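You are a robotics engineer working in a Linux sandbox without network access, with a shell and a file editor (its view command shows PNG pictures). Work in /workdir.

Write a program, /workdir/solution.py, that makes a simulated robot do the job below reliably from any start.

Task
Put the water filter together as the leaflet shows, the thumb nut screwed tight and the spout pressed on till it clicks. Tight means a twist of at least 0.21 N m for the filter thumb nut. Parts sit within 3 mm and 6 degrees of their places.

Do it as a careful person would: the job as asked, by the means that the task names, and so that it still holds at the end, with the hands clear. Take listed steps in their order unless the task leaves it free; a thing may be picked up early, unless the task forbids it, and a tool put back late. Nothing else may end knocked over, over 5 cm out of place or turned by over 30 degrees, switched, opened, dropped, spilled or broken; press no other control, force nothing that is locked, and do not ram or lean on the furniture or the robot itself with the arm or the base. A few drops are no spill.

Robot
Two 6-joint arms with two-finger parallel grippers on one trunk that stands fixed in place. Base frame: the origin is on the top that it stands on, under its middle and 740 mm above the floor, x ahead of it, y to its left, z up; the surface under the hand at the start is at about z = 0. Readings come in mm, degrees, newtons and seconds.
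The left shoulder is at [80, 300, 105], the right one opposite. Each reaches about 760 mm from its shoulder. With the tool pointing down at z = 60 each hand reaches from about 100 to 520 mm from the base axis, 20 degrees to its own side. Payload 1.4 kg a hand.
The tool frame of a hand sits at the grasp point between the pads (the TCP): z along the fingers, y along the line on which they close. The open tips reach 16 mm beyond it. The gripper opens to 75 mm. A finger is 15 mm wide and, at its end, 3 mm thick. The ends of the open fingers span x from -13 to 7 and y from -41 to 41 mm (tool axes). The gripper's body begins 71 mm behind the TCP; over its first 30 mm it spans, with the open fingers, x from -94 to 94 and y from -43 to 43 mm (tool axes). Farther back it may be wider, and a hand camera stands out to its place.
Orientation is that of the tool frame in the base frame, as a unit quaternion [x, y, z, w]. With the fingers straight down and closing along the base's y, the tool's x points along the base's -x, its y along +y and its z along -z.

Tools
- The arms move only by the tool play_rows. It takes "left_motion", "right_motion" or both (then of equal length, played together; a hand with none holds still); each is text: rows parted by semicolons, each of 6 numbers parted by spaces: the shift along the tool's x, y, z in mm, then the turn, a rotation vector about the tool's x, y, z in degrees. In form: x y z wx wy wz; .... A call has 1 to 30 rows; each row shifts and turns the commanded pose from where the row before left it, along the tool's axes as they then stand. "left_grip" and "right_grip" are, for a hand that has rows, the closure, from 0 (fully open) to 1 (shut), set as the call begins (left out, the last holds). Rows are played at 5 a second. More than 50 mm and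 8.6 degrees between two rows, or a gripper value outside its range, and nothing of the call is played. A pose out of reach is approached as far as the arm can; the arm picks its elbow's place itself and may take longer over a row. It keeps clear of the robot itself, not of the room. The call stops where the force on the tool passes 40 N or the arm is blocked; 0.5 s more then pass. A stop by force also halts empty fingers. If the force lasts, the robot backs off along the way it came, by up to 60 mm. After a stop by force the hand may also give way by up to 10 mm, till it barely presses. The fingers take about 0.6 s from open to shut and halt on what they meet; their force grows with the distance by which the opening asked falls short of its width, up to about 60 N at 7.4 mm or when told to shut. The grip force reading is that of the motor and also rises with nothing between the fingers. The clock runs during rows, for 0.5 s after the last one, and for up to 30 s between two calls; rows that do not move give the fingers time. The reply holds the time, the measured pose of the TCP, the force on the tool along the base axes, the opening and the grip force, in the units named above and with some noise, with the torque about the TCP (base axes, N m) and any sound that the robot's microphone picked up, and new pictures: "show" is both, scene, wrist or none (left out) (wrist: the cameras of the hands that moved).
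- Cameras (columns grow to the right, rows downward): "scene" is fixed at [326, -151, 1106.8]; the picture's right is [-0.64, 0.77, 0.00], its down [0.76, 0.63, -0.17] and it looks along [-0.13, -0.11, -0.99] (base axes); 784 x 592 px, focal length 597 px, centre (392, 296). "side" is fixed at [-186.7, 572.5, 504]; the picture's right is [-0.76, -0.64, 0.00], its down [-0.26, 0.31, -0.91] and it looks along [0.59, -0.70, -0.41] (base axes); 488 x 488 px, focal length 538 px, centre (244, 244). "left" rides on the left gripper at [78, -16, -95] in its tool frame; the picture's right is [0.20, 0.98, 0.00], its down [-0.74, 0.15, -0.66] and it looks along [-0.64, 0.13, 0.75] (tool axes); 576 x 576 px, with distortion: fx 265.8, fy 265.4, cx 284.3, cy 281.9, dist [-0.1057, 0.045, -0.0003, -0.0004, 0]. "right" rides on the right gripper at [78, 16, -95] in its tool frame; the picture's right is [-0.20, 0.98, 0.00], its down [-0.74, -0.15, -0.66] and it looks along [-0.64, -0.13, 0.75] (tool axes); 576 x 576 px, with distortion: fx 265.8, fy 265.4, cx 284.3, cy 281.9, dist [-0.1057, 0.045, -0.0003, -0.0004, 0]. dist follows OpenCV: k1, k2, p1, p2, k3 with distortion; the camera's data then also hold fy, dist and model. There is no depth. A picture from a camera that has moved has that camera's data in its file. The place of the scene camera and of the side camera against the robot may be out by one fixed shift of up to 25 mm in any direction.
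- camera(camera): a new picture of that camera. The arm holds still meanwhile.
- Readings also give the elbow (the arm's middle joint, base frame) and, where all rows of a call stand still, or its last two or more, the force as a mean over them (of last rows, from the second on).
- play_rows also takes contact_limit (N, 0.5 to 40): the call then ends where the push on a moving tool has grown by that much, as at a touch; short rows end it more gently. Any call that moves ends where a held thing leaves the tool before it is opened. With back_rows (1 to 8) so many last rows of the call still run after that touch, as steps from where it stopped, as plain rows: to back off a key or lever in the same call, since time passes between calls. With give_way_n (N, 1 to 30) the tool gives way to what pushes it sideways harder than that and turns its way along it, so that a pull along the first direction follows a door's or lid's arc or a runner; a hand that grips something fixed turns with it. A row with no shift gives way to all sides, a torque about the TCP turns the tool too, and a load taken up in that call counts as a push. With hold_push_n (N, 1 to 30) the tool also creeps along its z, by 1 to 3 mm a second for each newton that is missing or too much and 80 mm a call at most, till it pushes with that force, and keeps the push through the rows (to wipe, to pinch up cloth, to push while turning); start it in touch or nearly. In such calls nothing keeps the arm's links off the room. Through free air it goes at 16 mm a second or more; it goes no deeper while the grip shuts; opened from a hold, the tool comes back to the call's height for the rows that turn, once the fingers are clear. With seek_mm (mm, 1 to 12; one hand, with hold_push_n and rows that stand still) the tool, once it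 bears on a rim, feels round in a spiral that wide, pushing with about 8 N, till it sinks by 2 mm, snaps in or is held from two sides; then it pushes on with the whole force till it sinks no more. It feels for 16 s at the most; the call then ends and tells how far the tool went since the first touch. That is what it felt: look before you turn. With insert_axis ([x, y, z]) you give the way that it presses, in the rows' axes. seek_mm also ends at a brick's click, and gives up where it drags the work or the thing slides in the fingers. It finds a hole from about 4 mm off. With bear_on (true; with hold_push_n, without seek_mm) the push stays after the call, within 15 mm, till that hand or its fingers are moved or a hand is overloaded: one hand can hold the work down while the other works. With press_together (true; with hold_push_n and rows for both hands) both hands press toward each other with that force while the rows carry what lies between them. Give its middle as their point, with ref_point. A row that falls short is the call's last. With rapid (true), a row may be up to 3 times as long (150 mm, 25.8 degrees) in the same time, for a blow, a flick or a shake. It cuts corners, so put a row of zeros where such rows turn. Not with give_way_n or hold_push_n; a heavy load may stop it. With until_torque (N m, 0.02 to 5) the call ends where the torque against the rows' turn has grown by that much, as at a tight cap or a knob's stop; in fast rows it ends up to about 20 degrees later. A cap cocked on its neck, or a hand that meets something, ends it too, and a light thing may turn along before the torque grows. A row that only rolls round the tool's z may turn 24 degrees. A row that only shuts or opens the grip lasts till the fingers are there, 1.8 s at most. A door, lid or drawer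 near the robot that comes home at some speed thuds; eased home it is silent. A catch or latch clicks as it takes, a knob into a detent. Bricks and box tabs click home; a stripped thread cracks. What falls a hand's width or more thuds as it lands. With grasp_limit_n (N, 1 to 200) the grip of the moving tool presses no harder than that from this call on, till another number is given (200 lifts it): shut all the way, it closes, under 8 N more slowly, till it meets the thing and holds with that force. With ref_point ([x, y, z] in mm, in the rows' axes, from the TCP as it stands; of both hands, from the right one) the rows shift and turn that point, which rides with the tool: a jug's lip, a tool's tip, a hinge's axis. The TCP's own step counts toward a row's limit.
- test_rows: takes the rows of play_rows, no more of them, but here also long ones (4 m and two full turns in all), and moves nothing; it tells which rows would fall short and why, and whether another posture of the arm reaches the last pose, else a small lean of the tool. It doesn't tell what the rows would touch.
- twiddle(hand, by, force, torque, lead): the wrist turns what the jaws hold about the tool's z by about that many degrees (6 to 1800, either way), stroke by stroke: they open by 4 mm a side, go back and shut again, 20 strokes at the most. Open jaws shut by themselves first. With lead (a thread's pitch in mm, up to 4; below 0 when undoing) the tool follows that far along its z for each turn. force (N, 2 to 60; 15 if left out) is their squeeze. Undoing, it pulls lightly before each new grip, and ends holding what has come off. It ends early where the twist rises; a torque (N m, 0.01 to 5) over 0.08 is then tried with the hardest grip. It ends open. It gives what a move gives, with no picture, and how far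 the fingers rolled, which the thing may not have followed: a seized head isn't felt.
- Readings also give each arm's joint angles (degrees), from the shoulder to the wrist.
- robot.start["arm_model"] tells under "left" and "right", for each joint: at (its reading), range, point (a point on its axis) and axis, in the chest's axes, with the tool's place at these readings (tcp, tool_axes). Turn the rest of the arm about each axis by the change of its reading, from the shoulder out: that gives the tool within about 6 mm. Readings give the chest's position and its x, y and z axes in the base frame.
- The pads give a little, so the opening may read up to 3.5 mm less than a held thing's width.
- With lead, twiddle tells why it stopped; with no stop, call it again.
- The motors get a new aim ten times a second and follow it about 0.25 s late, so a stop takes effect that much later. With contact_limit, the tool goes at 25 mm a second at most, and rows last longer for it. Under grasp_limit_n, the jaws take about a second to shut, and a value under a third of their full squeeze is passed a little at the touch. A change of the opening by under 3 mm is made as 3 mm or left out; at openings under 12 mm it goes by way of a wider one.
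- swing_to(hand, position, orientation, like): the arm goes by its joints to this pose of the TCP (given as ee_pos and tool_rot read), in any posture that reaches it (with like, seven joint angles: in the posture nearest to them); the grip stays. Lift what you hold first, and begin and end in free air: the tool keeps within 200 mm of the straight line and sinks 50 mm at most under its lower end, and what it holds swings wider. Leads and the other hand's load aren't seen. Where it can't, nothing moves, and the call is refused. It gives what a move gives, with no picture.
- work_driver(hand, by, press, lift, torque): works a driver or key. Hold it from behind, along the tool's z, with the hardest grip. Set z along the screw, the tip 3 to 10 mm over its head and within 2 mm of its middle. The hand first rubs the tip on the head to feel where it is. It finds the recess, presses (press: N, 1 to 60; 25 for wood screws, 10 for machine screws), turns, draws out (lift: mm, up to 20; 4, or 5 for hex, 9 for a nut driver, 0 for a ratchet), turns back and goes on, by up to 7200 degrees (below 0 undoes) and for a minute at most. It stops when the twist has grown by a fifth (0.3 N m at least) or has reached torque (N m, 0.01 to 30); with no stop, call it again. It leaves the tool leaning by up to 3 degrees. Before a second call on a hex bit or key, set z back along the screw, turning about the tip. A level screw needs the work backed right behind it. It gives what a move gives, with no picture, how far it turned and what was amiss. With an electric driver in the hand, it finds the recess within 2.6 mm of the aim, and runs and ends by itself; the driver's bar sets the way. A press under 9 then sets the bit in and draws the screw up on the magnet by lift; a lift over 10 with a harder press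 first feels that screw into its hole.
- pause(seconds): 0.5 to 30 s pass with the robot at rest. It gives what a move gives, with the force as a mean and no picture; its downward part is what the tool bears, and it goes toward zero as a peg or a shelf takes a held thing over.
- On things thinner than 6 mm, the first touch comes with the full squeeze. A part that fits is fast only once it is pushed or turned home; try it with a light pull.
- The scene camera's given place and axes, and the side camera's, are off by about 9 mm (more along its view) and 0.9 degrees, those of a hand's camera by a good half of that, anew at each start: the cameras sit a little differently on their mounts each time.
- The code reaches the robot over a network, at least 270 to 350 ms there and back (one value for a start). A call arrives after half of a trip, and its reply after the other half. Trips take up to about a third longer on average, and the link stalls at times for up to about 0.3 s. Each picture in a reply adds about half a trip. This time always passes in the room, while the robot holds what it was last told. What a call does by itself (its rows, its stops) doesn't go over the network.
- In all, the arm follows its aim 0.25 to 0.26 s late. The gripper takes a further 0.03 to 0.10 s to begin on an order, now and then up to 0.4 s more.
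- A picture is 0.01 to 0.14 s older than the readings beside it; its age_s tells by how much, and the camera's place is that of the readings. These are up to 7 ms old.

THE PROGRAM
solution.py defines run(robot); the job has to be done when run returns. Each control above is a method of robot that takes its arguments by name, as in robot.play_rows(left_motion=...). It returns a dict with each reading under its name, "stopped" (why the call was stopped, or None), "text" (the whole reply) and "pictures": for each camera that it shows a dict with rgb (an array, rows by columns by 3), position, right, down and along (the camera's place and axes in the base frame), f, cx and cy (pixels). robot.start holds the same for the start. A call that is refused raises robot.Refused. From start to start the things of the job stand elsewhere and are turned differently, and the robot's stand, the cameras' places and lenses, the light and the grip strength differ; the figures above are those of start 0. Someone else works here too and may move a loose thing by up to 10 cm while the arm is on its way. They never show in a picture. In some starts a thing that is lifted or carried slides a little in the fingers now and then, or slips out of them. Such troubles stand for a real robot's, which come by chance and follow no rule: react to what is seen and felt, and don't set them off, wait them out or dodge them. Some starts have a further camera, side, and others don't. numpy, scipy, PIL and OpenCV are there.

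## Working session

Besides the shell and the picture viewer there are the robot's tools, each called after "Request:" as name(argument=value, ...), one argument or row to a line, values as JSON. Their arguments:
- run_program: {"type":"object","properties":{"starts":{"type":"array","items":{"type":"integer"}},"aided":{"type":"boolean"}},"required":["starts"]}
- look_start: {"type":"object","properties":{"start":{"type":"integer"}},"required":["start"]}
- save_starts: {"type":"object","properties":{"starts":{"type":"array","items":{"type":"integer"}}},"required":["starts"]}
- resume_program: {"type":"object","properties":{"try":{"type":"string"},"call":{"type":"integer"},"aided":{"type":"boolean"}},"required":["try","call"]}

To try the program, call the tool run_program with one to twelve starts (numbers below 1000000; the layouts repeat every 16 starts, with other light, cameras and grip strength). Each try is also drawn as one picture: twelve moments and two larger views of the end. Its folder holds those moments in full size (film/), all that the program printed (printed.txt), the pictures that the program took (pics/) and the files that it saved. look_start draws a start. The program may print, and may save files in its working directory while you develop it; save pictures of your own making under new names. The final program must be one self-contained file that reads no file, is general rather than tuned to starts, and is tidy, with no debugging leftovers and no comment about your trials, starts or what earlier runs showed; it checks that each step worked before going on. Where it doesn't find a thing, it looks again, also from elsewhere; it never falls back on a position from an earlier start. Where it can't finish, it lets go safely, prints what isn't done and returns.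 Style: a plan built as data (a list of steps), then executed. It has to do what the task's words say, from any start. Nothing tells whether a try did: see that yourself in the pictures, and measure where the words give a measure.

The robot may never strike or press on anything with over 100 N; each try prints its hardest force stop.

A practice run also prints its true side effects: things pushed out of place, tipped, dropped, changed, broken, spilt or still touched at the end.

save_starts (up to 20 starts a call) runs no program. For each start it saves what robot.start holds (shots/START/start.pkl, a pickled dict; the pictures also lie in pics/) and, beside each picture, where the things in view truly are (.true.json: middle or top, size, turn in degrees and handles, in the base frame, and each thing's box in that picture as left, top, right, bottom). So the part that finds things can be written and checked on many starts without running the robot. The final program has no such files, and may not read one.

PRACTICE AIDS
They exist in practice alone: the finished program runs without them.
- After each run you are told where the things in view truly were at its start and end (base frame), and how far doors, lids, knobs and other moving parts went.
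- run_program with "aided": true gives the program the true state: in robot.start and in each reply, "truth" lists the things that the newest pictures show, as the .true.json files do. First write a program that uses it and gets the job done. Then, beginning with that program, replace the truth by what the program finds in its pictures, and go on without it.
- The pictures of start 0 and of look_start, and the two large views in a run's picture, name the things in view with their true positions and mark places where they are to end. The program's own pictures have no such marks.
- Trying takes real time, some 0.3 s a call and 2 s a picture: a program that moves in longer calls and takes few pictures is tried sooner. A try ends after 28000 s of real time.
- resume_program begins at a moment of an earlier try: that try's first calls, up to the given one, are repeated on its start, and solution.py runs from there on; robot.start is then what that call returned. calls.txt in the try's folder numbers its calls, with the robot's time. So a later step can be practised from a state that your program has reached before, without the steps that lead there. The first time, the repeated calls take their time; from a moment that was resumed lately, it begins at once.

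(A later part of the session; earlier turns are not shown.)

View /workdir/v/a.png

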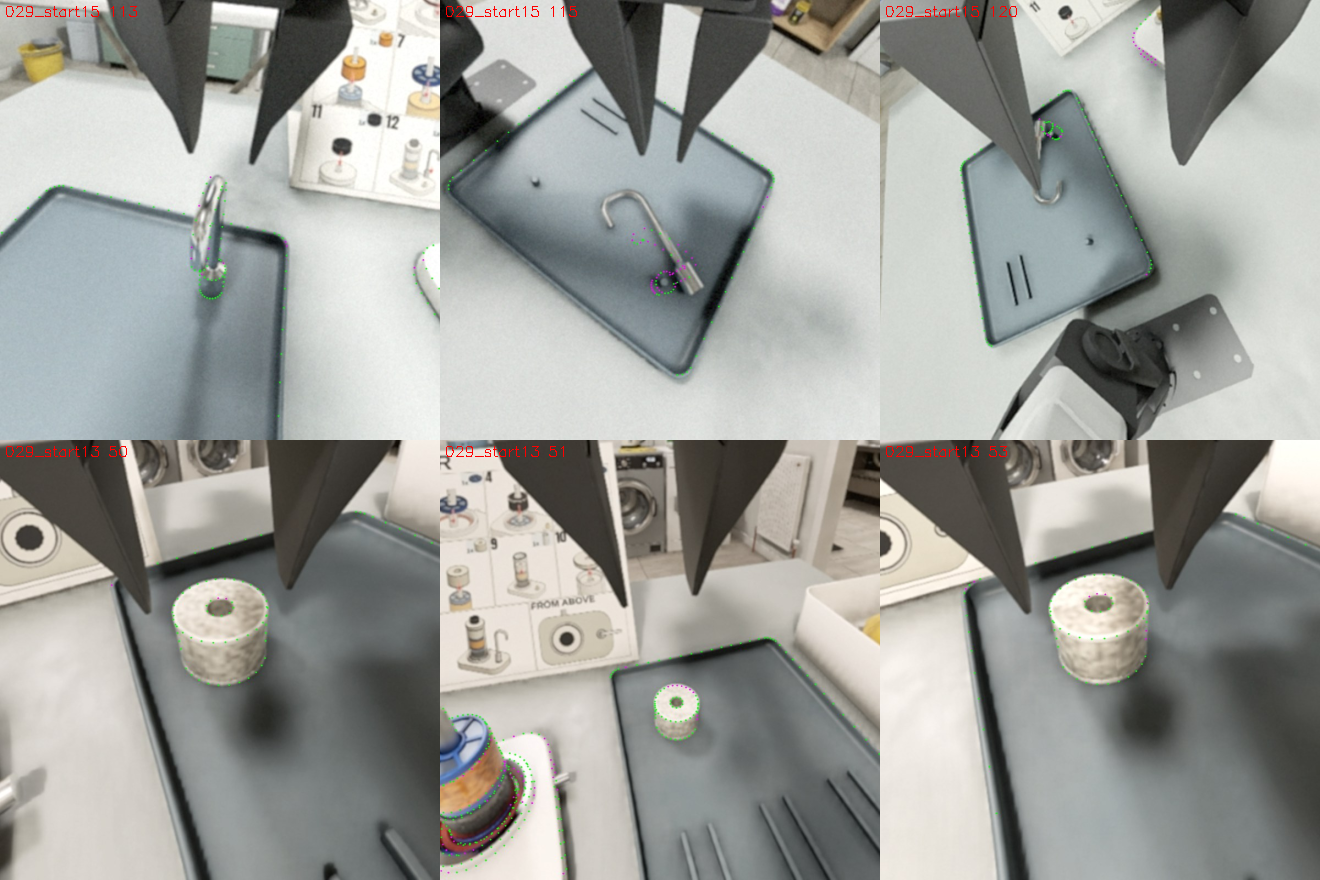

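```bash
cd /workdir && ls && wc -l src/*.py && cat mk.sh xf.py && cat src/a_geom.py src/b_belief.py
```

```text
D.pkl
D3_0.5.pkl
D3_1.0.pkl
D3_1.5.pkl
D3_1.6.pkl
D3_2.2.pkl
b3.py
bund.py
bund2.py
cams.pkl
crop.py
dbg.py
dev.py
dims.py
disc_cases.pkl
e1.py
e2.py
ed.py
errm.py
exp1.py
exp2.py
exp3.py
f1.py
fing.pkl
fing.py
fing2.pkl
fing2.py
fingm.py
j2.py
j3.py
j4.py
j5.py
j6.py
j7.py
jt.py
k1.py
k2.py
kin.py
mk.sh
mock.py
mont.py
off.py
old
pics
poses.pkl
r1.py
replay.py
runs
shots
solution.py
src
start0
sub.py
t1.py
t10.py
t11.py
t12.py
t13.py
t14.py
t15.py
t16.py
t17.py
t18.py
t19.py
t2.py
t20.py
t3.py
t4.py
t5.py
t6.py
t7.py
t8.py
t9.py
v
x1.py
x10.py
x2.py
x3.py
x4.py
x5.py
x6.py
x7.py
x8.py
x9.py
xf.py
zoom.py
  144 src/a_geom.py
   63 src/b_belief.py
  104 src/c_view.py
  191 src/d_shapes.py
  219 src/e_sight.py
  224 src/f_arm.py
  281 src/g_cell.py
  548 src/h_job.py
   48 src/i_plan.py
 1822 total
#!/bin/bash
cd /workdir && cat src/*.py dbg.py $1 > solution.py && python3 -c "import ast;ast.parse(open('solution.py').read())"


LOAD,FROM,UPTO=None,0,16
def run(robot):
    robot=Spy(robot)
    job=load(LOAD,robot) if LOAD else Job(Cell(robot))
    t0=time.process_time()
    for k in range(FROM,UPTO):
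        log('== step',k,PLAN[k][0],'call',DBG['calls'],'t %.0f'%(DBG.get('last') or {}).get('time',0),'cpu %.0f'%(time.process_time()-t0))
        try:
            carry_out(job,*PLAN[k])
        except (Trouble,robot.Refused) as e:
            print('STOPPED',k,repr(e)); save(job,'fail')
            with suppress(Trouble,robot.Refused): job.leave_off()
            return
        if k==0: report(job.cell)
        save(job,'p%d'%k)
    print('DONE t %.0f'%DBG['last']['time'])
from contextlib import suppress
from copy import copy
from itertools import product

import cv2
import numpy as np
from scipy.linalg import block_diag
from scipy.spatial.transform import Rotation

# ---------------------------------------------------------------- geometry

EX, EY, EZ = np.eye(3)
TOOL_DOWN = np.diag([-1.0, 1.0, -1.0])


def turn(axis, degrees):
    return cv2.Rodrigues(np.asarray(axis, float) * np.radians(degrees))[0]


def rotvec(matrix):
    return Rotation.from_matrix(matrix).as_rotvec(degrees=True)


def unit(vector):
    return np.asarray(vector, float) / np.linalg.norm(vector)


def wrap(degrees):
    return (degrees + 180.0) % 360.0 - 180.0


def bearing(vector):
    return np.degrees(np.arctan2(vector[1], vector[0]))


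def heading(degrees):
    return np.array([np.cos(np.radians(degrees)), np.sin(np.radians(degrees)), 0.0])


def righted(axes):
    """The same axes, turned the shortest way till their z points up."""
    across = np.cross(axes[:, 2], EZ)
    return turn(unit(across + 1e-9), np.degrees(np.arctan2(np.linalg.norm(across), axes[2, 2]))) @ axes


def at_height(point, z):
    return np.array([point[0], point[1], z], float)


def attitude(yaw, pitch):
    """Tool axes with level jaws and the fingers leaning from straight down toward `yaw`."""
    return turn(EZ, yaw) @ turn(EY, -pitch) @ TOOL_DOWN


class Pose:
    """A rigid placement: axes (columns) and origin."""

    def __init__(self, axes=None, origin=(0.0, 0.0, 0.0)):
        self.axes = np.eye(3) if axes is None else np.asarray(axes, float)
        self.origin = np.asarray(origin, float)

    def __mul__(self, other):
        return Pose(self.axes @ other.axes, self.axes @ other.origin + self.origin)

    def __call__(self, points):
        return np.asarray(points, float) @ self.axes.T + self.origin

    def inverse(self):
        return Pose(self.axes.T, -self.axes.T @ self.origin)

    def nudged(self, step):
        """Shifted by step[:3] (mm) and turned about the origin by step[3:] (degrees), outer axes."""
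        return Pose(turn(step[3:], 1.0) @ self.axes, self.origin + step[:3])

    def minus(self, other):
        return np.r_[self.origin - other.origin, rotvec(self.axes @ other.axes.T)]


class Kinematics:
    """Joints: waist, shoulder, elbow, wrist pitch, wrist swing, roll; measured from the arm's foot."""

    UPPER, FORE, FORE_RISE, WRIST = 264.0, 252.25, 13.76, 73.8
    TCP = np.array([44.0, 0.0, 166.5])
    LOW = np.array([-140.0, -88.0, 2.0, -88.0, -88.0, -118.0])
    HIGH = np.array([140.0, 118.0, 160.0, 88.0, 88.0, 118.0])

    @classmethod
    def chain(cls, q):
        """Elbow and wrist positions, and the pose of the tool."""
        waist = turn(EZ, q[0])
        a, b = np.radians([q[1], q[1] + q[2] - cls.FORE_RISE])
        elbow = np.array([20.0 + cls.UPPER * np.sin(a), 0.0, cls.UPPER * np.cos(a)])
        wrist = elbow + cls.FORE * np.array([np.sin(b), 0.0, np.cos(b)])
        pitched = turn(EY, q[1] + q[2] + q[3] - 180.0)
        axes = waist @ pitched @ turn(EX, q[4]) @ turn(EZ, q[5]) @ TOOL_DOWN
        return waist @ elbow, waist @ wrist, Pose(axes, waist @ (wrist - cls.WRIST * pitched[:, 2]) + axes @ cls.TCP)

    @classmethod
    def forward(cls, q):
        return cls.chain(q)[2]

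    @classmethod
    def inverse(cls, pose):
        """Joint angles for a pose; beyond the length of the arm the elbow comes out straight."""
        centre = pose(-cls.TCP)
        waist = bearing(centre)
        m = turn(EZ, -waist) @ pose.axes @ TOOL_DOWN
        pitch, swing, roll = np.arctan2(m[0, 2], m[2, 2]), -np.arcsin(m[1, 2]), np.arctan2(m[1, 0], m[1, 1])
        out = np.hypot(centre[0], centre[1]) - 20.0 + cls.WRIST * np.sin(pitch)
        up = centre[2] + cls.WRIST * np.cos(pitch)
        bend = np.arccos(np.clip((out ** 2 + up ** 2 - cls.UPPER ** 2 - cls.FORE ** 2) / (2 * cls.UPPER * cls.FORE), -1, 1))
        shoulder = np.arctan2(out, up) - np.arctan2(cls.FORE * np.sin(bend), cls.UPPER + cls.FORE * np.cos(bend))
        elbow = bend + np.radians(cls.FORE_RISE)
        return np.r_[waist, np.degrees([shoulder, elbow, pitch + np.pi - shoulder - elbow, swing, roll])]

    @classmethod
    def margin(cls, q):
        """Degrees left to the nearest joint stop or to a stretched elbow."""
        return min(np.min(q - cls.LOW), np.min(cls.HIGH - q), q[2] - 30.0)

    @classmethod
    def linkage(cls, q):
        """A point on each joint's axis, the axes, and the pose of the tool."""
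        elbow, wrist, tool = cls.chain(q)
        centre = tool(-cls.TCP)
        level = heading(q[0] + 90.0)
        points = np.array([[0.0, 0.0, 0.0], 20.0 * heading(q[0]), elbow, wrist, centre, centre])
        return points, np.array([EZ, level, level, level, np.cross(level, unit(wrist - centre)), -tool.axes[:, 2]]), tool

    @classmethod
    def twists(cls, q):
        """The shift (at the foot) and turn that a degree of each joint gives the hand."""
        points, axes, _ = cls.linkage(q)
        return np.vstack([np.radians(np.cross(points, axes)).T, axes.T])

    @classmethod
    def loads(cls, q):
        """The levers (dm) by which like weights at the elbow, wrist and hand turn each joint."""
        points, axes, tool = cls.linkage(q)
        weights = [(points[2], 2), (points[3], 3), (tool([-40.0, 0.0, -110.0]), 6)]
        return sum((axes[:, 1] * (at[0] - points[:, 0]) - axes[:, 0] * (at[1] - points[:, 1])) * (np.arange(6) < borne)
                   for at, borne in weights) / 100.0


# ---------------------------------------------------------------- what is known, and how well

class Belief:
    """The joint covariance of everything that the pictures refine: arms, cameras and things."""

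    def __init__(self):
        self.members = []
        self.cover = np.zeros((0, 0))

    def join(self, member, spread):
        member.slots = len(self.cover) + np.arange(len(spread))
        self.members.append(member)
        self.cover = block_diag(self.cover, np.diag(np.square(spread)))

    def shift(self, step):
        for member in self.members:
            member.shift(step[member.slots])

    def loosen(self, slots, spread, keep=1.0):
        factor = np.ones(len(self.cover))
        factor[slots] = keep
        self.cover *= np.outer(factor, factor)
        self.cover[slots, slots] += np.square(spread)


def levered(jacobian, lever):
    """The Jacobian of a point that rides on a frame, `lever` away from its origin."""
    return np.vstack([jacobian[:3] + np.radians(np.cross(jacobian[3:].T, lever).T), jacobian[3:]])


class Frame:
    """An uncertain placement, in the room or riding on a parent."""

    def __init__(self, belief, local, spread, parent=None):
        self.belief, self.local, self.parent = belief, local, parent
        belief.join(self, spread)

    @property
    def pose(self):
        return self.parent.pose * self.local if self.parent else self.local

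    def shift(self, step):
        self.local = self.local.nudged(step)

    def put(self, pose, spread, parent=None):
        self.local, self.parent = parent.pose.inverse() * pose if parent else pose, parent
        self.belief.loosen(self.slots, spread, keep=0.0)

    def loosen(self, spread, pivot=None):
        """Allow for a further shift, and a turn about a pivot (in the parent's axes)."""
        root = levered(np.diag(spread), np.zeros(3) if pivot is None else self.local.origin - pivot)
        self.belief.cover[np.ix_(self.slots, self.slots)] += root @ root.T

    def jacobian(self):
        """Shift and turn of the frame, in the room's axes, for each entry of the belief."""
        result, axes = np.zeros((6, len(self.belief.cover))), np.eye(3)
        if self.parent:
            axes = self.parent.pose.axes
            result = levered(self.parent.jacobian(), axes @ self.local.origin)
        result[:, self.slots] = block_diag(axes, axes)
        return result
```

```bash
cd /workdir && cat src/c_view.py src/d_shapes.py
```

```text
# ---------------------------------------------------------------- pictures

TONES = np.array([[0.3, 0.5, 0.2], [0.8, -0.8, 0.0], [0.35, 0.35, -0.7]], np.float32)


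def told_pose(picture):
    u, _, v = np.linalg.svd(np.array([picture["right"], picture["down"], picture["along"]], float).T)
    return Pose(u @ v, picture["position"])


def sample(image, pixels):
    """Values of an image at an array of (column, row) pairs with two leading axes."""
    return cv2.remap(image, pixels.astype(np.float32), None, cv2.INTER_LINEAR, borderMode=cv2.BORDER_REPLICATE)


def ramp(value, low, high):
    return np.clip((value - low) / (high - low), 0.0, 1.0)


class View:
    """A picture with its lens, prepared for measuring edges and colours."""

    def __init__(self, picture, camera):
        self.rgb, self.camera, self.eye = np.asarray(picture["rgb"]), camera, camera.pose
        self.focal = np.array([picture["f"], picture.get("fy", picture["f"])], float)
        self.centre = np.array([picture["cx"], picture["cy"]], float) - 0.5
        self.radial = np.array(picture.get("dist", [0.0, 0.0])[:2], float)
        self.smooth = cv2.GaussianBlur(self.rgb.astype(np.float32), (0, 0), 0.7)
        self.tones = cv2.transform(np.sqrt(self.smooth + 8.0) * 16.0, TONES)
        self.open = np.pad(np.ones(np.array(self.rgb.shape[:2]) - 8, np.float32), 4)
        self.maps, self.in_front = {}, None

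    def project(self, points):
        """Pixels of points given in the camera's axes."""
        flat = points[..., :2] / np.maximum(points[..., 2:], 1.0)
        r2 = np.minimum(flat[..., :1] ** 2 + flat[..., 1:] ** 2, 4.0)
        return flat * (1 + self.radial[0] * r2 + self.radial[1] * r2 ** 2) * self.focal + self.centre

    def shows(self, points):
        """Which points of the room lie in the picture, at a size that is worth searching."""
        seen = self.eye.inverse()(points)
        pixels = self.project(seen)
        return ((seen[:, 2] > 40.0) & (np.linalg.norm(seen, axis=1) < 2.3 * self.focal[0])
                & np.all((pixels > 0.0) & (pixels < self.open.shape[::-1]), 1))

    def trace(self, points, halves):
        """Pixels, half lengths (as vectors) and normals of edge pieces given in the camera's axes."""
        pixels = self.project(points)
        along = (self.project(points + 0.1 * halves) - pixels) * 10.0
        return pixels, along, along[..., ::-1] * [1.0, -1.0] / (np.linalg.norm(along, axis=-1, keepdims=True) + 1e-9)

    def block(self, points):
        """Leave out of all measuring what lies behind the hull of these points (camera's axes)."""
        hull = cv2.convexHull(np.clip(self.project(points), -3000, 3000).astype(np.int32))
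        cv2.fillConvexPoly(self.open, hull, 0.0)
        cv2.polylines(self.open, [hull], True, 0.0, 6)

    def nearest_edges(self, pixels, along, normals, spread, gains):
        """For each piece, the offset of the likeliest edge along its normal and a weight for it."""
        reach = np.ceil(2.5 * spread + 2.0)
        offsets = np.arange(-reach, reach + 0.01, 0.5)
        line = pixels[:, None] + offsets[:, None] * normals[:, None]
        profile = sum(sample(self.smooth, line + k * along[:, None]) for k in np.linspace(-0.8, 0.8, 5)) / 5.0 + 8.0
        profile = (5.3 * profile ** 1.5 / profile.mean(1, keepdims=True)) @ TONES.T * gains
        strength = np.linalg.norm(profile[:, 2:] - profile[:, :-2], axis=-1)
        before, here, after = strength[:, :-2], strength[:, 1:-1], strength[:, 2:]
        peak = (here > before) & (here >= after)
        place = offsets[2:-2] + 0.25 * (before - after) / np.minimum(before - 2 * here + after, -1e-6) * peak
        odds = peak * here ** 2 / (here ** 2 + 16.0) * (1 + here / 30.0) * np.exp(-0.5 * (place / spread) ** 2)
        pick = np.arange(len(pixels)), np.argmax(odds, 1)
        return place[pick], odds[pick] / (odds.sum(1) + 0.15)

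    def edge_support(self, pixels, normals, blur, gains):
        """Up to 1 for each piece: how clearly an edge with that normal runs through it."""
        if gains not in self.maps:
            smooth = cv2.GaussianBlur(self.tones, (0, 0), 0.5) * np.float32(gains)
            dx, dy = (cv2.Sobel(smooth, cv2.CV_32F, *d, scale=0.125) for d in ((1, 0), (0, 1)))
            xx, yy, xy = np.sum(dx * dx, -1), np.sum(dy * dy, -1), np.sum(dx * dy, -1)
            self.maps[gains] = np.dstack([xx - yy, 2 * xy]) * (self.open / (xx + yy + 12.0))[..., None]
        if (gains, blur) not in self.maps:
            self.maps[gains, blur] = cv2.GaussianBlur(self.maps[gains], (0, 0), blur) * np.hypot(1.0, blur / 2.0)
        field = sample(self.maps[gains, blur], pixels)
        nx, ny = normals[..., 0], normals[..., 1]
        return np.clip(field[..., 0] * (nx * nx - ny * ny) + field[..., 1] * 2 * nx * ny, -0.1, 1.0)

    def colours(self):
        """For each colour name, a map of how well the pixels answer to it."""
        if "colours" not in self.maps:
            pixels = self.smooth[::6, ::6].reshape(-1, 3)
            light = pixels.mean(1)
            plain = (np.ptp(pixels, axis=1) < 0.25 * light) & (light > np.median(light))
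            grey = np.median(pixels[plain], axis=0) if plain.any() else np.full(3, 170.0)
            hue, rich, value = cv2.split(cv2.cvtColor((self.smooth + 5.0) / grey.astype(np.float32), cv2.COLOR_RGB2HSV))
            dull = ramp(rich, 0.6, 0.4)
            self.maps["colours"] = {
                "red": ramp(np.abs(wrap(hue)), 22, 12) * ramp(rich, 0.25, 0.45),
                "orange": ramp(np.abs(hue - 30), 20, 13) * ramp(rich, 0.3, 0.5),
                "blue": ramp(np.abs(hue - 218), 30, 18) * ramp(rich, 0.3, 0.5),
                "white": ramp(value, 0.8, 1.1) * ramp(rich, 0.3, 0.2),
                "black": ramp(value, 0.55, 0.3) * dull,
                "slate": ramp(value, 0.9, 0.7) * ramp(value, 0.1, 0.2) * dull * ramp(np.abs(hue - 205), 70, 45)}
        return self.maps["colours"]


# ---------------------------------------------------------------- shapes

class Shape:
    """Edges of a thing as short pieces, and the upright tubes that it fills.

    A piece with a radius is the outline of a round bar. An edge shows where one of its two
    faces is turned to the camera; a soft edge only where the other one is turned away.
    `gains` weigh the steps in brightness, red to green and yellow to blue at its edges,
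    and `fuzz` is the error of their place in pixels.
    """

    def __init__(self, height, radius, turns=None, gains=(1.0, 1.0, 1.0), fuzz=0.5):
        self.height, self.radius, self.gains, self.fuzz = height, radius, gains, fuzz
        self.turns, self.turned = turns, turns is not None
        self.pieces = np.zeros((0, 14))
        self.tubes = []
        self.hull = []
        self.coats = []

    def curve(self, points, radius=0.0, faces=None):
        points = np.asarray(points, float)
        half = np.diff(points, axis=0) / 2.0
        outward = np.cross(half, EZ) / np.linalg.norm(half, axis=1, keepdims=True)
        normals = {"up": EZ + 0 * half, "down": -EZ + 0 * half, "out": outward, "in": -outward, "any": 0 * half}
        first, second, *soft = (faces or "any any").split()
        for signed in (radius, -radius) if radius else (0.0,):
            rows = np.c_[points[:-1] + half, half, np.full(len(half), signed), normals[first], normals[second], np.full(len(half), len(soft))]
            self.pieces = np.vstack([self.pieces, rows])
        return self

    def circle(self, radius, z, faces=None, x=0.0, bar=0.0, density=1.3):
        count = int(np.clip(radius * density, 10, 40))
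        return self.curve([heading(a) * radius / np.cos(np.pi / count) + [x, 0.0, z]
                           for a in np.linspace(0.0, 360.0, count + 1)], bar, faces)

    def bar(self, radius, low, high, x=0.0, step=6.0):
        count = max(int((high - low) / step + 0.5), 1)
        return self.curve([[x, 0.0, z] for z in np.linspace(low, high, count + 1)], radius)

    def solid(self, radius, low, high, x=0.0, bore=0.0):
        self.tubes.append((x, bore, radius, low, high))
        return self

    def post(self, radius, low, high, x=0.0, bore=0.0, foot="out down", chamfer=0.0):
        self.bar(radius, low, high, x).circle(radius - chamfer, high, "up out", x)
        if foot:
            self.circle(radius - chamfer, low, foot, x)
        if bore:
            self.circle(bore, high, "up up", x)
        return self.solid(radius, low, high, x, bore)

    def oblong(self, length, width, corner, z, faces, x=0.0, step=8.0):
        """A rectangle with round corners."""
        points = []
        for k, (sx, sy) in enumerate([(1, 1), (-1, 1), (-1, -1), (1, -1)]):
            centre = np.array([x + sx * (length / 2 - corner), sy * (width / 2 - corner), z])
            points += [centre + corner * heading(90 * k + a) for a in np.linspace(0, 90, 6)]
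            side = (width if k % 2 else length) - 2 * corner
            shares = np.linspace(0, side, int(side / step) + 1)[1:-1]
            points += list(points[-1] + np.outer(shares, heading(90 * k + 180)))
        return self.curve(points + points[:1], 0.0, faces)

    def paint(self, colour, radii, z, x=0.0, count=8):
        """Points on circles at which the thing has this colour."""
        self.coats.append((colour, np.array([heading(a + 20.0 * r) * r + [x, 0.0, z] for r in radii
                                             for a in np.arange(count) * 360.0 / count])))
        return self

    def bulk(self, radius, low, high, x=0.0):
        """Room that the hand has to keep out of, though it hides nothing."""
        self.hull.append((x, 0.0, radius, low, high))
        return self

    def facing(self, eye):
        """Edge points and whether they show, for an eye given in the shape's own axes."""
        middle, half, radius = self.pieces[:, :3], self.pieces[:, 3:6], self.pieces[:, 6:7]
        sight = eye - middle
        sight = sight / np.linalg.norm(sight, axis=-1, keepdims=True)
        across = np.cross(half, sight)
        breadth = np.linalg.norm(across, axis=-1, keepdims=True)
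        away, toward = np.sort([np.sum(sight * self.pieces[:, k:k + 3], -1) for k in (7, 10)], axis=0)
        turned = (toward > 0.08) & ((away < 0.05) | (self.pieces[:, 13] == 0.0))
        plain = ~self.pieces[:, 7:].any(1)
        slanted = breadth[..., 0] > 0.25 * np.linalg.norm(half, axis=1)
        return middle + radius * across / (breadth + 1e-9), (plain | turned) & slanted

    def hides(self, eye, points, slack):
        """Which of the points, given in the shape's own axes, lie behind its tubes."""
        hidden = np.zeros(len(points), bool)
        ray = eye - points
        ray[:, 2] += 1e-9
        for x, inner, outer, low, high in self.tubes:
            ends = np.sort((np.array([[low - slack], [high + slack]]) - points[:, 2]) / ray[:, 2], axis=0)
            ends = np.clip(ends, 0.0, 1.0)
            flat = points[:, :2] - [x, 0.0]
            nearest = np.clip(-np.sum(flat * ray[:, :2], 1) / np.sum(ray[:, :2] ** 2, 1), *ends)
            reach = [np.linalg.norm(flat + t[:, None] * ray[:, :2], axis=1) for t in (*ends, nearest)]
            hidden |= (ends[1] > ends[0]) & (reach[2] < outer + slack) & (np.maximum(*reach[:2]) > inner - slack)
        return hidden


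def cartridge(colour, radius, bore):
    return Shape(30.0, 22.0).post(radius, 0.2, 29.8, bore=bore).paint(colour, (11, 17), 30.0)


def disc_shape():
    shape = Shape(7.0, 22.0, gains=(0.3, 1.0, 2.0)).bar(22.1, 1.0, 6.0).solid(22.0, 0.6, 6.85, bore=6.5)
    return shape.circle(22.0, 6.85, "up out soft", density=2.0).circle(21.85, 0.6, "out down", density=2.0).paint("blue", (8, 20), 7.0)


def sleeve_shape():
    shape = Shape(116.0, 28.0, gains=(2.5, 2.5, 2.5), fuzz=1.3).bar(28.0, 0.0, 115.0)
    return shape.circle(27.8, 115.3).circle(27.9, 0.0, "out out").bulk(28.0, 0.0, 116.0)


def plate_shape():
    """The base without its rod."""
    shape = Shape(164.0, 70.0, (360.0, 15.0)).oblong(149.2, 99.4, 26.0, 20.1, "up out", 19.5).oblong(148.0, 98.8, 26.0, 0.2, "out out", 19.5)
    shape.post(35.0, 22.0, 31.9, bore=30.4, foot="out out").post(3.1, 27.0, 38.7, NIPPLE, foot=None).circle(9.9, 25.5, "up up", NIPPLE)
    return shape.paint("white", (41,), 22.0).paint("white", (17,), 22.0, NIPPLE).bulk(55.0, 0.0, 22.0).bulk(55.0, 0.0, 22.0, 42.0)


def base_shape():
    shape = plate_shape().bar(5.9, 28.0, 131.0).circle(5.8, 131.0, "up out soft").solid(5.9, 28.0, 131.0)
    return shape.bar(3.9, 137.0, 162.0).circle(3.9, 134.6, "out out").circle(3.0, 164.0, "up out").solid(3.9, 131.0, 163.5)


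def spout_shape():
    shape = Shape(120.0, 14.0, (360.0, 30.0)).bar(8.8, 0.0, 24.0).solid(8.8, 0.0, 24.0)
    shape.circle(8.7, 0.2, "out down", density=3.2).circle(8.8, 24.2, "up out", density=2.3)
    shape.bar(3.7, 30.0, 96.0, step=11.0).solid(3.7, 24.0, 102.0)
    shape.bar(3.7, 88.0, 96.0, 40.4).circle(3.7, 87.5, "out down", 40.4).solid(3.7, 87.5, 102.0, 40.4)
    arch = np.array([[20.2 - 20.2 * np.cos(a), 0.0, 96.0 + 20.2 * np.sin(a)] for a in np.linspace(0, np.pi, 11)])
    for x, _, z in arch[2:-2]:
        shape.solid(3.2, z - 2.5, z + 2.5, x)
    return shape.curve(arch, 3.7).bulk(4.0, 108.0, 119.0, 11.0).bulk(4.0, 108.0, 119.0, 29.0)


def finger_shape(gap, side):
    """The outlines of both fingers as the hand's own camera sees them."""
    lines = [(-1, (-4.3, 0.4, 17.9), (-55.6, -2.6, -39.0), 20), (-1, (4.9, -7.3, -9.3), (4.8, -3.1, 13.9), 6),
             (-1, (5.1, -25.1, -53.2), (5.2, -8.7, -14.4), 16), (-1, (4.8, -25.4, -60.4), (4.9, -25.3, -54.4), 4),
             (1, (-49.7, 2.1, -33.4), (-7.6, -0.5, 13.1), 18), (1, (-4.5, 0.0, 15.5), (3.4, 0.1, 15.8), 3),
             (1, (5.2, 2.9, 13.5), (5.3, 6.9, -9.8), 8), (1, (5.6, 8.3, -14.7), (5.6, 22.1, -47.4), 14),
             (1, (4.6, 23.6, -50.1), (4.3, 23.9, -62.7), 6)]
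    shape = Shape(0.0, 0.0)
    for finger, start, end, count in lines:
        shape.curve((np.linspace(start, end, count + 1) + [0.0, finger * gap / 2, 0.0]) * [1, side, 1])
    return shape


def hand_blocks(gap):
    """The hand as a few convex blocks, in the tool's axes."""
    tip = np.array([[-5, 0, 17], [5, 0, 17], [5, 3.5, 17], [-5, 3.5, 17], [6, 9, -12], [-60, 0, -42], [6, 0, -72]])
    root = np.array([[6, 9, -12], [6, 26, -53], [6, 27, -72], [-60, 0, -42], [-60, 25, -72], [-75, 0, -72], [6, 0, -72]])
    body = np.array([[x, y, z] for x in (-94, 0) for y in (-60, -30, 0, 30, 60) for z in (-62, -110)], float)
    return [(block + [0, gap / 2, 0]) * [1, finger, 1] for block in (tip, root) for finger in (-1, 1)] + [body]


def hand_balls(gap, side):
    """The hand as balls (x, y, z, radius) in the tool's axes."""
    finger = np.array([[2, 1.5, 14, 2], [-3, 1.5, 14, 2], [2, 2.5, 5, 3], [-10, 2.5, 6, 3], [1, 3.5, -8, 4], [-21, 3.5, -8, 4],
                       [-1, 7, -24, 7], [-18, 7, -24, 7], [-33, 7, -24, 7], [-4, 11, -42, 10], [-26, 11, -42, 10],
                       [-48, 11, -42, 10], [-6, 14, -58, 12], [-34, 14, -58, 12], [-62, 14, -58, 12]], float)
    body = [[x, y, -75.0, 13.0] for x in np.linspace(-82, -6, 6) for y in np.linspace(-33, 33, 5)]
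    rest = [[-44, 0, -125, 45], [-44, 0, -170, 45], [25, 5 * -side, -125, 14], [55, 10 * -side, -115, 14], [84, 16 * -side, -103, 19]]
    return np.vstack([(finger + [0, gap / 2, 0, 0]) * [1, f, 1, 1] for f in (-1, 1)] + [body, rest])


OPEN = 75.0
TIPS = np.array([-2.0, 0.0, 11.0])
NIPPLE = 72.0
TRAY_FLOOR, RIBS = 6.0, 13.0
SHAPES = {
    "tray": Shape(18.0, 110.0, (180.0, 7.5)).oblong(225.4, 265.9, 13.0, 17.6, "in in", step=14.0)
    .oblong(223.2, 265.5, 13.0, 0.7, "out out", step=14.0).paint("slate", (35, 70, 100), TRAY_FLOOR, count=12),
    "ribs": Shape(RIBS, 0.0).curve([[9.0, -28.0, RIBS], [9.0, 28.0, RIBS]]).curve([[-9.0, -28.0, RIBS], [-9.0, 28.0, RIBS]]),
    "base": base_shape(),
    "plate": plate_shape(),
    "ring": Shape(4.0, 28.0).circle(25.7, 2.2, bar=2.3).paint("red", (26,), 3.0, count=16).bulk(28.0, 0.0, 4.0),
    "disc": disc_shape(),
    "carbon cartridge": cartridge("black", 22.1, 7.1),
    "resin cartridge": cartridge("orange", 22.2, 7.0),
    "mineral cartridge": cartridge("white", 22.3, 6.4),
    "sleeve": sleeve_shape(),
    "lid": Shape(16.0, 29.5).post(29.7, 6.4, 15.1, bore=4.35, chamfer=0.3).paint("white", (12, 25), 16.0),
    "nut": Shape(20.0, 16.0).post(15.85, 3.65, 17.9, chamfer=0.5).paint("black", (7, 12), 18.0),
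    "spout": spout_shape(),
}
```

```bash
cd /workdir && cat src/e_sight.py
```

```text
# ---------------------------------------------------------------- fitting shapes to pictures

def lying(shift, yaw=0.0, tilt=0.03):
    """The uncertainty of a thing that rests on a level surface."""
    return np.array([shift, shift, 0.1, tilt, tilt, yaw])


class Thing(Frame):
    def __init__(self, belief, kind, pose, spread, parent=None, shape=None):
        super().__init__(belief, pose, spread, parent)
        self.kind, self.shape = kind, shape or SHAPES[kind]
        self.match = self.shown = 0.0
        self.found = self.confirmed = self.doubted = False
        self.clues, self.stray = [], 150.0

    def doubt(self, stray=150.0):
        """Note that it is not where it was, but probably within that distance."""
        if not self.doubted:
            self.clues, self.stray = [], stray
        self.doubted = True

    def standing(self):
        """Whether it rests on the table or on other things, and is not in a hand."""
        return self.parent is None or isinstance(self.parent, Thing)


class Outline:
    """The edge pieces of one thing that show in a view, and how they move with the belief."""

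    def __init__(self, view, thing, others):
        eye, pose = view.camera.pose, thing.pose
        points, facing = thing.shape.facing(pose.inverse()(eye.origin))
        points = pose(points)
        seen = eye.inverse()(points)
        free = facing & (seen[:, 2] > 15.0) & ((sample(view.open, view.project(seen)[None])[0] > 0.99) | (thing is view.in_front))
        for other in others:
            if free.any() and other.shape.tubes:
                back = other.pose.inverse()
                slack = -0.7 if other is thing or thing.parent is other or thing.parent is other.parent is not None else 2.0
                free[free] = ~other.shape.hides(back(eye.origin), back(points[free]), slack)
        self.thing, self.count, self.share = thing, free.sum(), free.sum() / max(facing.sum(), 1)
        if self.count:
            halves = thing.shape.pieces[free, 3:6] @ pose.axes.T @ eye.axes
            self.pixels, self.along, self.normals = view.trace(seen[free], halves)
            slopes = np.stack([view.project(seen[free] + 0.01 * axis) - self.pixels for axis in eye.axes], -1) * 100.0
            lever = (points[free] - pose.origin)[:, None]
            relative = thing.jacobian() - levered(view.camera.jacobian(), pose.origin - eye.origin)
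            self.motion = np.concatenate([slopes, np.radians(np.cross(lever, slopes))], -1) @ relative


def outlines(view, things, others):
    found = [Outline(view, thing, others) for thing in things]
    return [outline for outline in found if outline.count >= 10]


def coat_factor(view, shape, pixels_of):
    """Between 0.25 and 1: how well the picture has the shape's colours at `pixels_of` its spots."""
    factor = 1.0
    for colour, spots in shape.coats:
        coat = sample(view.colours()[colour], pixels_of(spots)).mean(1)
        factor = factor * (0.25 + 0.75 * ramp(coat, 0.05, 0.65)) ** (1.0 / len(shape.coats))
    return factor


def rough_step(cover, view, lines):
    """A draw from the belief that lays some outlines onto the picture's edges, by sampling."""
    random = np.random.default_rng(len(lines))
    values, vectors = np.linalg.eigh(cover)
    root = vectors * np.sqrt(np.maximum(values, 0.0))
    picks = [random.permutation(line.count)[:max(120 // len(lines), 36)] for line in lines]
    motions = [line.motion[pick] @ root for line, pick in zip(lines, picks)]
    across = np.vstack([np.einsum("ka,kan->kn", line.normals[pick], motion) for line, pick, motion in zip(lines, picks, motions)])
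    _, sizes, ways = np.linalg.svd(across / np.sqrt(len(across)), False)
    if np.linalg.norm(sizes) < 0.7:
        return np.zeros(len(root))
    sizes, ways = sizes[sizes > 0.2][:7], ways[sizes > 0.2][:7]
    best, width = np.zeros((1, len(sizes))), np.full(len(sizes), 1.4)
    for blur in [b for b in (6.0, 6.0, 4.0, 3.0, 2.0) if b < 1.5 * np.linalg.norm(sizes)] + [1.4, 1.0, 0.7]:
        draws = np.vstack([best, best[random.integers(len(best), size=1500)] + random.normal(size=(1500, len(sizes))) * width])
        score = 0.0
        for line, pick, motion in zip(lines, picks, motions):
            shifts = (draws @ (motion @ ways.T).reshape(-1, len(sizes)).T).reshape(len(draws), -1, 2)
            support = view.edge_support(line.pixels[pick] + shifts, line.normals[pick], blur, line.thing.shape.gains).mean(1)
            if sizes[0] > 6.0:
                seen = view.camera.pose.inverse() * line.thing.pose
                support *= coat_factor(view, line.thing.shape, lambda spots: view.project(seen(spots)) + shifts.mean(1)[:, None])
            score = score + support / len(lines)
        best = draws[np.argsort(0.004 * np.sum(draws ** 2, 1) - score)[:30]]
        width = np.minimum(0.7, (0.5 if blur < 6.0 else 0.8) * blur / sizes)
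    return root @ ways.T @ best[0]


def refine(belief, view, things, others, prior, total, spreads):
    """Gauss-Newton on the edges, the belief being `total` away from its prior; gives both anew."""
    cover = prior
    for spread in spreads:
        rows, offsets, weights = [], [], []
        for line in outlines(view, things, others):
            offset, weight = view.nearest_edges(line.pixels, line.along, line.normals, spread, line.thing.shape.gains)
            line.thing.match = np.mean((np.abs(offset) < 1.2 * spread) * ramp(weight, 0.2, 0.6))
            rows.append(np.einsum("ka,kan->kn", line.normals, line.motion))
            offsets.append(offset)
            weights.append(weight / (line.thing.shape.fuzz ** 2 * (1.0 + line.count / 25.0)))
        if not rows:
            break
        rows, offsets, weights = np.vstack(rows), np.concatenate(offsets), np.concatenate(weights)
        step = np.zeros(len(total))
        for _ in range(3):
            weighted = rows.T * (weights / (1.0 + ((offsets - rows @ step) / (0.7 * spread)) ** 2))
            cover = np.linalg.solve(np.eye(len(total)) + prior @ (weighted @ rows), prior)
            step = cover @ (weighted @ (offsets + rows @ total)) - total
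        belief.shift(step)
        total = total + step
    view.eye = view.camera.pose
    return (cover + cover.T) / 2.0, total


def absorb(belief, view, things, others):
    """Match the things all together and the rest one by one; update the belief with those found."""
    prior, total, found = belief.cover.copy(), np.zeros(len(belief.cover)), []
    for thing in things:
        line = Outline(view, thing, others)
        thing.match, thing.found = 0.0, False
        near = np.linalg.norm(thing.pose(0.7 * thing.shape.height * EZ) - view.eye.origin) < 1.7 * view.focal[0]
        thing.shown = line.share * (near and line.count >= 16)
    shown = [thing for thing in things if thing.shown > 0.25]
    tries = [([thing for thing in shown if thing.standing() and not thing.doubted], 0.0, 0.55)]
    tries += [([thing], 0.0, 0.55) for thing in shown]
    tries += [([thing], 1.0, 0.65) for thing in shown if thing.shown > 0.5 and not thing.parent]
    for group, nudge, needed in tries:
        lines = outlines(view, [thing for thing in group if not thing.found], others)
        if not lines:
            continue
        group, extra = [line.thing for line in lines], np.zeros(len(total))
        extra[group[0].slots] = (nudge * lying(4.0, 5.0 * group[0].shape.turned)) ** 2
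        loose = belief.cover + np.diag(extra)
        step = rough_step(loose, view, lines)
        belief.shift(step)
        cover, step = refine(belief, view, group, others, loose, step, (1.6, 1.1, 0.8))
        good = [thing for thing in group if thing.match > needed]
        if 2 * len(good) < len(group):
            belief.shift(-step)
            continue
        if len(good) < len(group):
            cover, step = refine(belief, view, good, others, loose, step, (1.0, 0.8))
        belief.cover, prior, total, found = cover, prior + np.diag(extra), total + step, found + good
        for thing in good:
            thing.found = True
    belief.cover, _ = refine(belief, view, found, others, prior, total, (1.0, 0.8))


def unexplained(view, things):
    """The same view with the things that are known left out."""
    rest = copy(view)
    rest.open, rest.maps = view.open.copy(), {"colours": view.colours()}
    for thing in things:
        points = (view.eye.inverse() * thing.pose)(thing.shape.pieces[:, :3])
        if thing.kind == "tray":
            for point, pixel in zip(points, view.project(points)):
                if point[2] > 40.0:
                    cv2.circle(rest.open, pixel.astype(int), int(1.0 + 8.0 * view.focal[0] / np.linalg.norm(point)), 0.0, -1)
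        elif thing.kind not in ("ribs", "spout") and points[:, 2].min() > 20.0:
            rest.block(points[(thing.shape.pieces[:, 2] < 40.0) | (thing.kind != "base")])
    return rest


def likeness(views, shape, axes, origins, blur, most):
    """How well some views show the shape at each of some places that lie close together.

    The lower, middle and upper third of the outline all have to show; `blur` is in mm.
    """
    support, room, count = np.zeros((3, len(origins), 3))
    for view in views:
        eye = view.eye
        back = eye.inverse()
        points, facing = shape.facing(axes.T @ (eye.origin - origins.mean(0)))
        pick = np.flatnonzero(facing)
        pick = pick[np.argsort(shape.pieces[pick, 2], kind="stable")][np.linspace(0, len(pick) - 1, most).astype(int)]
        pixels, _, normals = view.trace(back(origins[:, None] + points[pick] @ axes.T), shape.pieces[pick, 3:6] @ axes.T @ eye.axes)
        width = 2.0 ** np.round(np.log2(np.clip(blur * view.focal[0] / np.linalg.norm(eye.origin - origins.mean(0)), 0.5, 8.0)))
        free = sample(view.open, pixels)
        coat = coat_factor(view, shape, lambda spots: view.project(back(origins[:, None] + spots @ axes.T)))
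        support += ((view.edge_support(pixels, normals, width, shape.gains) * free).T * coat).T.reshape(len(origins), 3, -1).mean(2)
        room += free.reshape(len(origins), 3, -1).mean(2)
        count += 1.0
    return np.prod(np.maximum(support / np.maximum(room, 0.7 * count ** 0.7), 0.02), 1) ** (1.0 / 3.0)


def sightings(views, shape, low, high, rest):
    """The best places (score, pose) for a shape between two corners, best first.

    `rest` turns points of the table into the places at which the thing could stand there.
    """
    turns = np.arange(0.0, *shape.turns) if shape.turned else np.zeros(1)
    step = float(np.clip(shape.radius / 6.0, 3.0, 12.0))
    tile = np.mgrid[:16, :16, :1].reshape(3, -1).T * step
    seeds = []
    for corner in np.mgrid[low[0]:high[0]:16 * step, low[1]:high[1]:16 * step].reshape(2, -1).T:
        origins = tile + at_height(corner, 0.0)
        origins = rest(origins[np.all(origins[:, :2] < high[:2], 1)])
        origins = origins[views[-1].shows(origins)]
        for yaw in turns if len(origins) else ():
            score = likeness(views, shape, turn(EZ, yaw), origins, 0.4 * step, 48)
            seeds += [(score[k], origins[k], yaw) for k in np.argsort(-score)[:3]]
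    seeds.sort(key=lambda seed: -seed[0])
    tried, found = [], []
    for _, origin, yaw in seeds:
        if len(found) < 8 and all(np.linalg.norm(origin - o) > 2.5 * step or abs(wrap(yaw - y)) > 65.0 for o, y in tried):
            tried.append((origin, yaw))
            for share, blur, wide in ((0.5, 0.2, 2), (0.2, 0.08, 10), (0.08, 0.0, 2)):
                origins = origin + (np.mgrid[-2:3, -2:3, :1].reshape(3, -1).T * share * step)
                yaws = yaw + (np.arange(-wide, wide + 1) * share * shape.turns[1] if shape.turned else turns)
                scores = np.array([likeness(views, shape, turn(EZ, y), origins, blur * step, 150) for y in yaws])
                i, k = np.unravel_index(np.argmax(scores), scores.shape)
                origin, yaw = origins[k], yaws[i]
            found.append((scores.max(), Pose(turn(EZ, yaw), origin)))
    return sorted(found, key=lambda pair: -pair[0])
```

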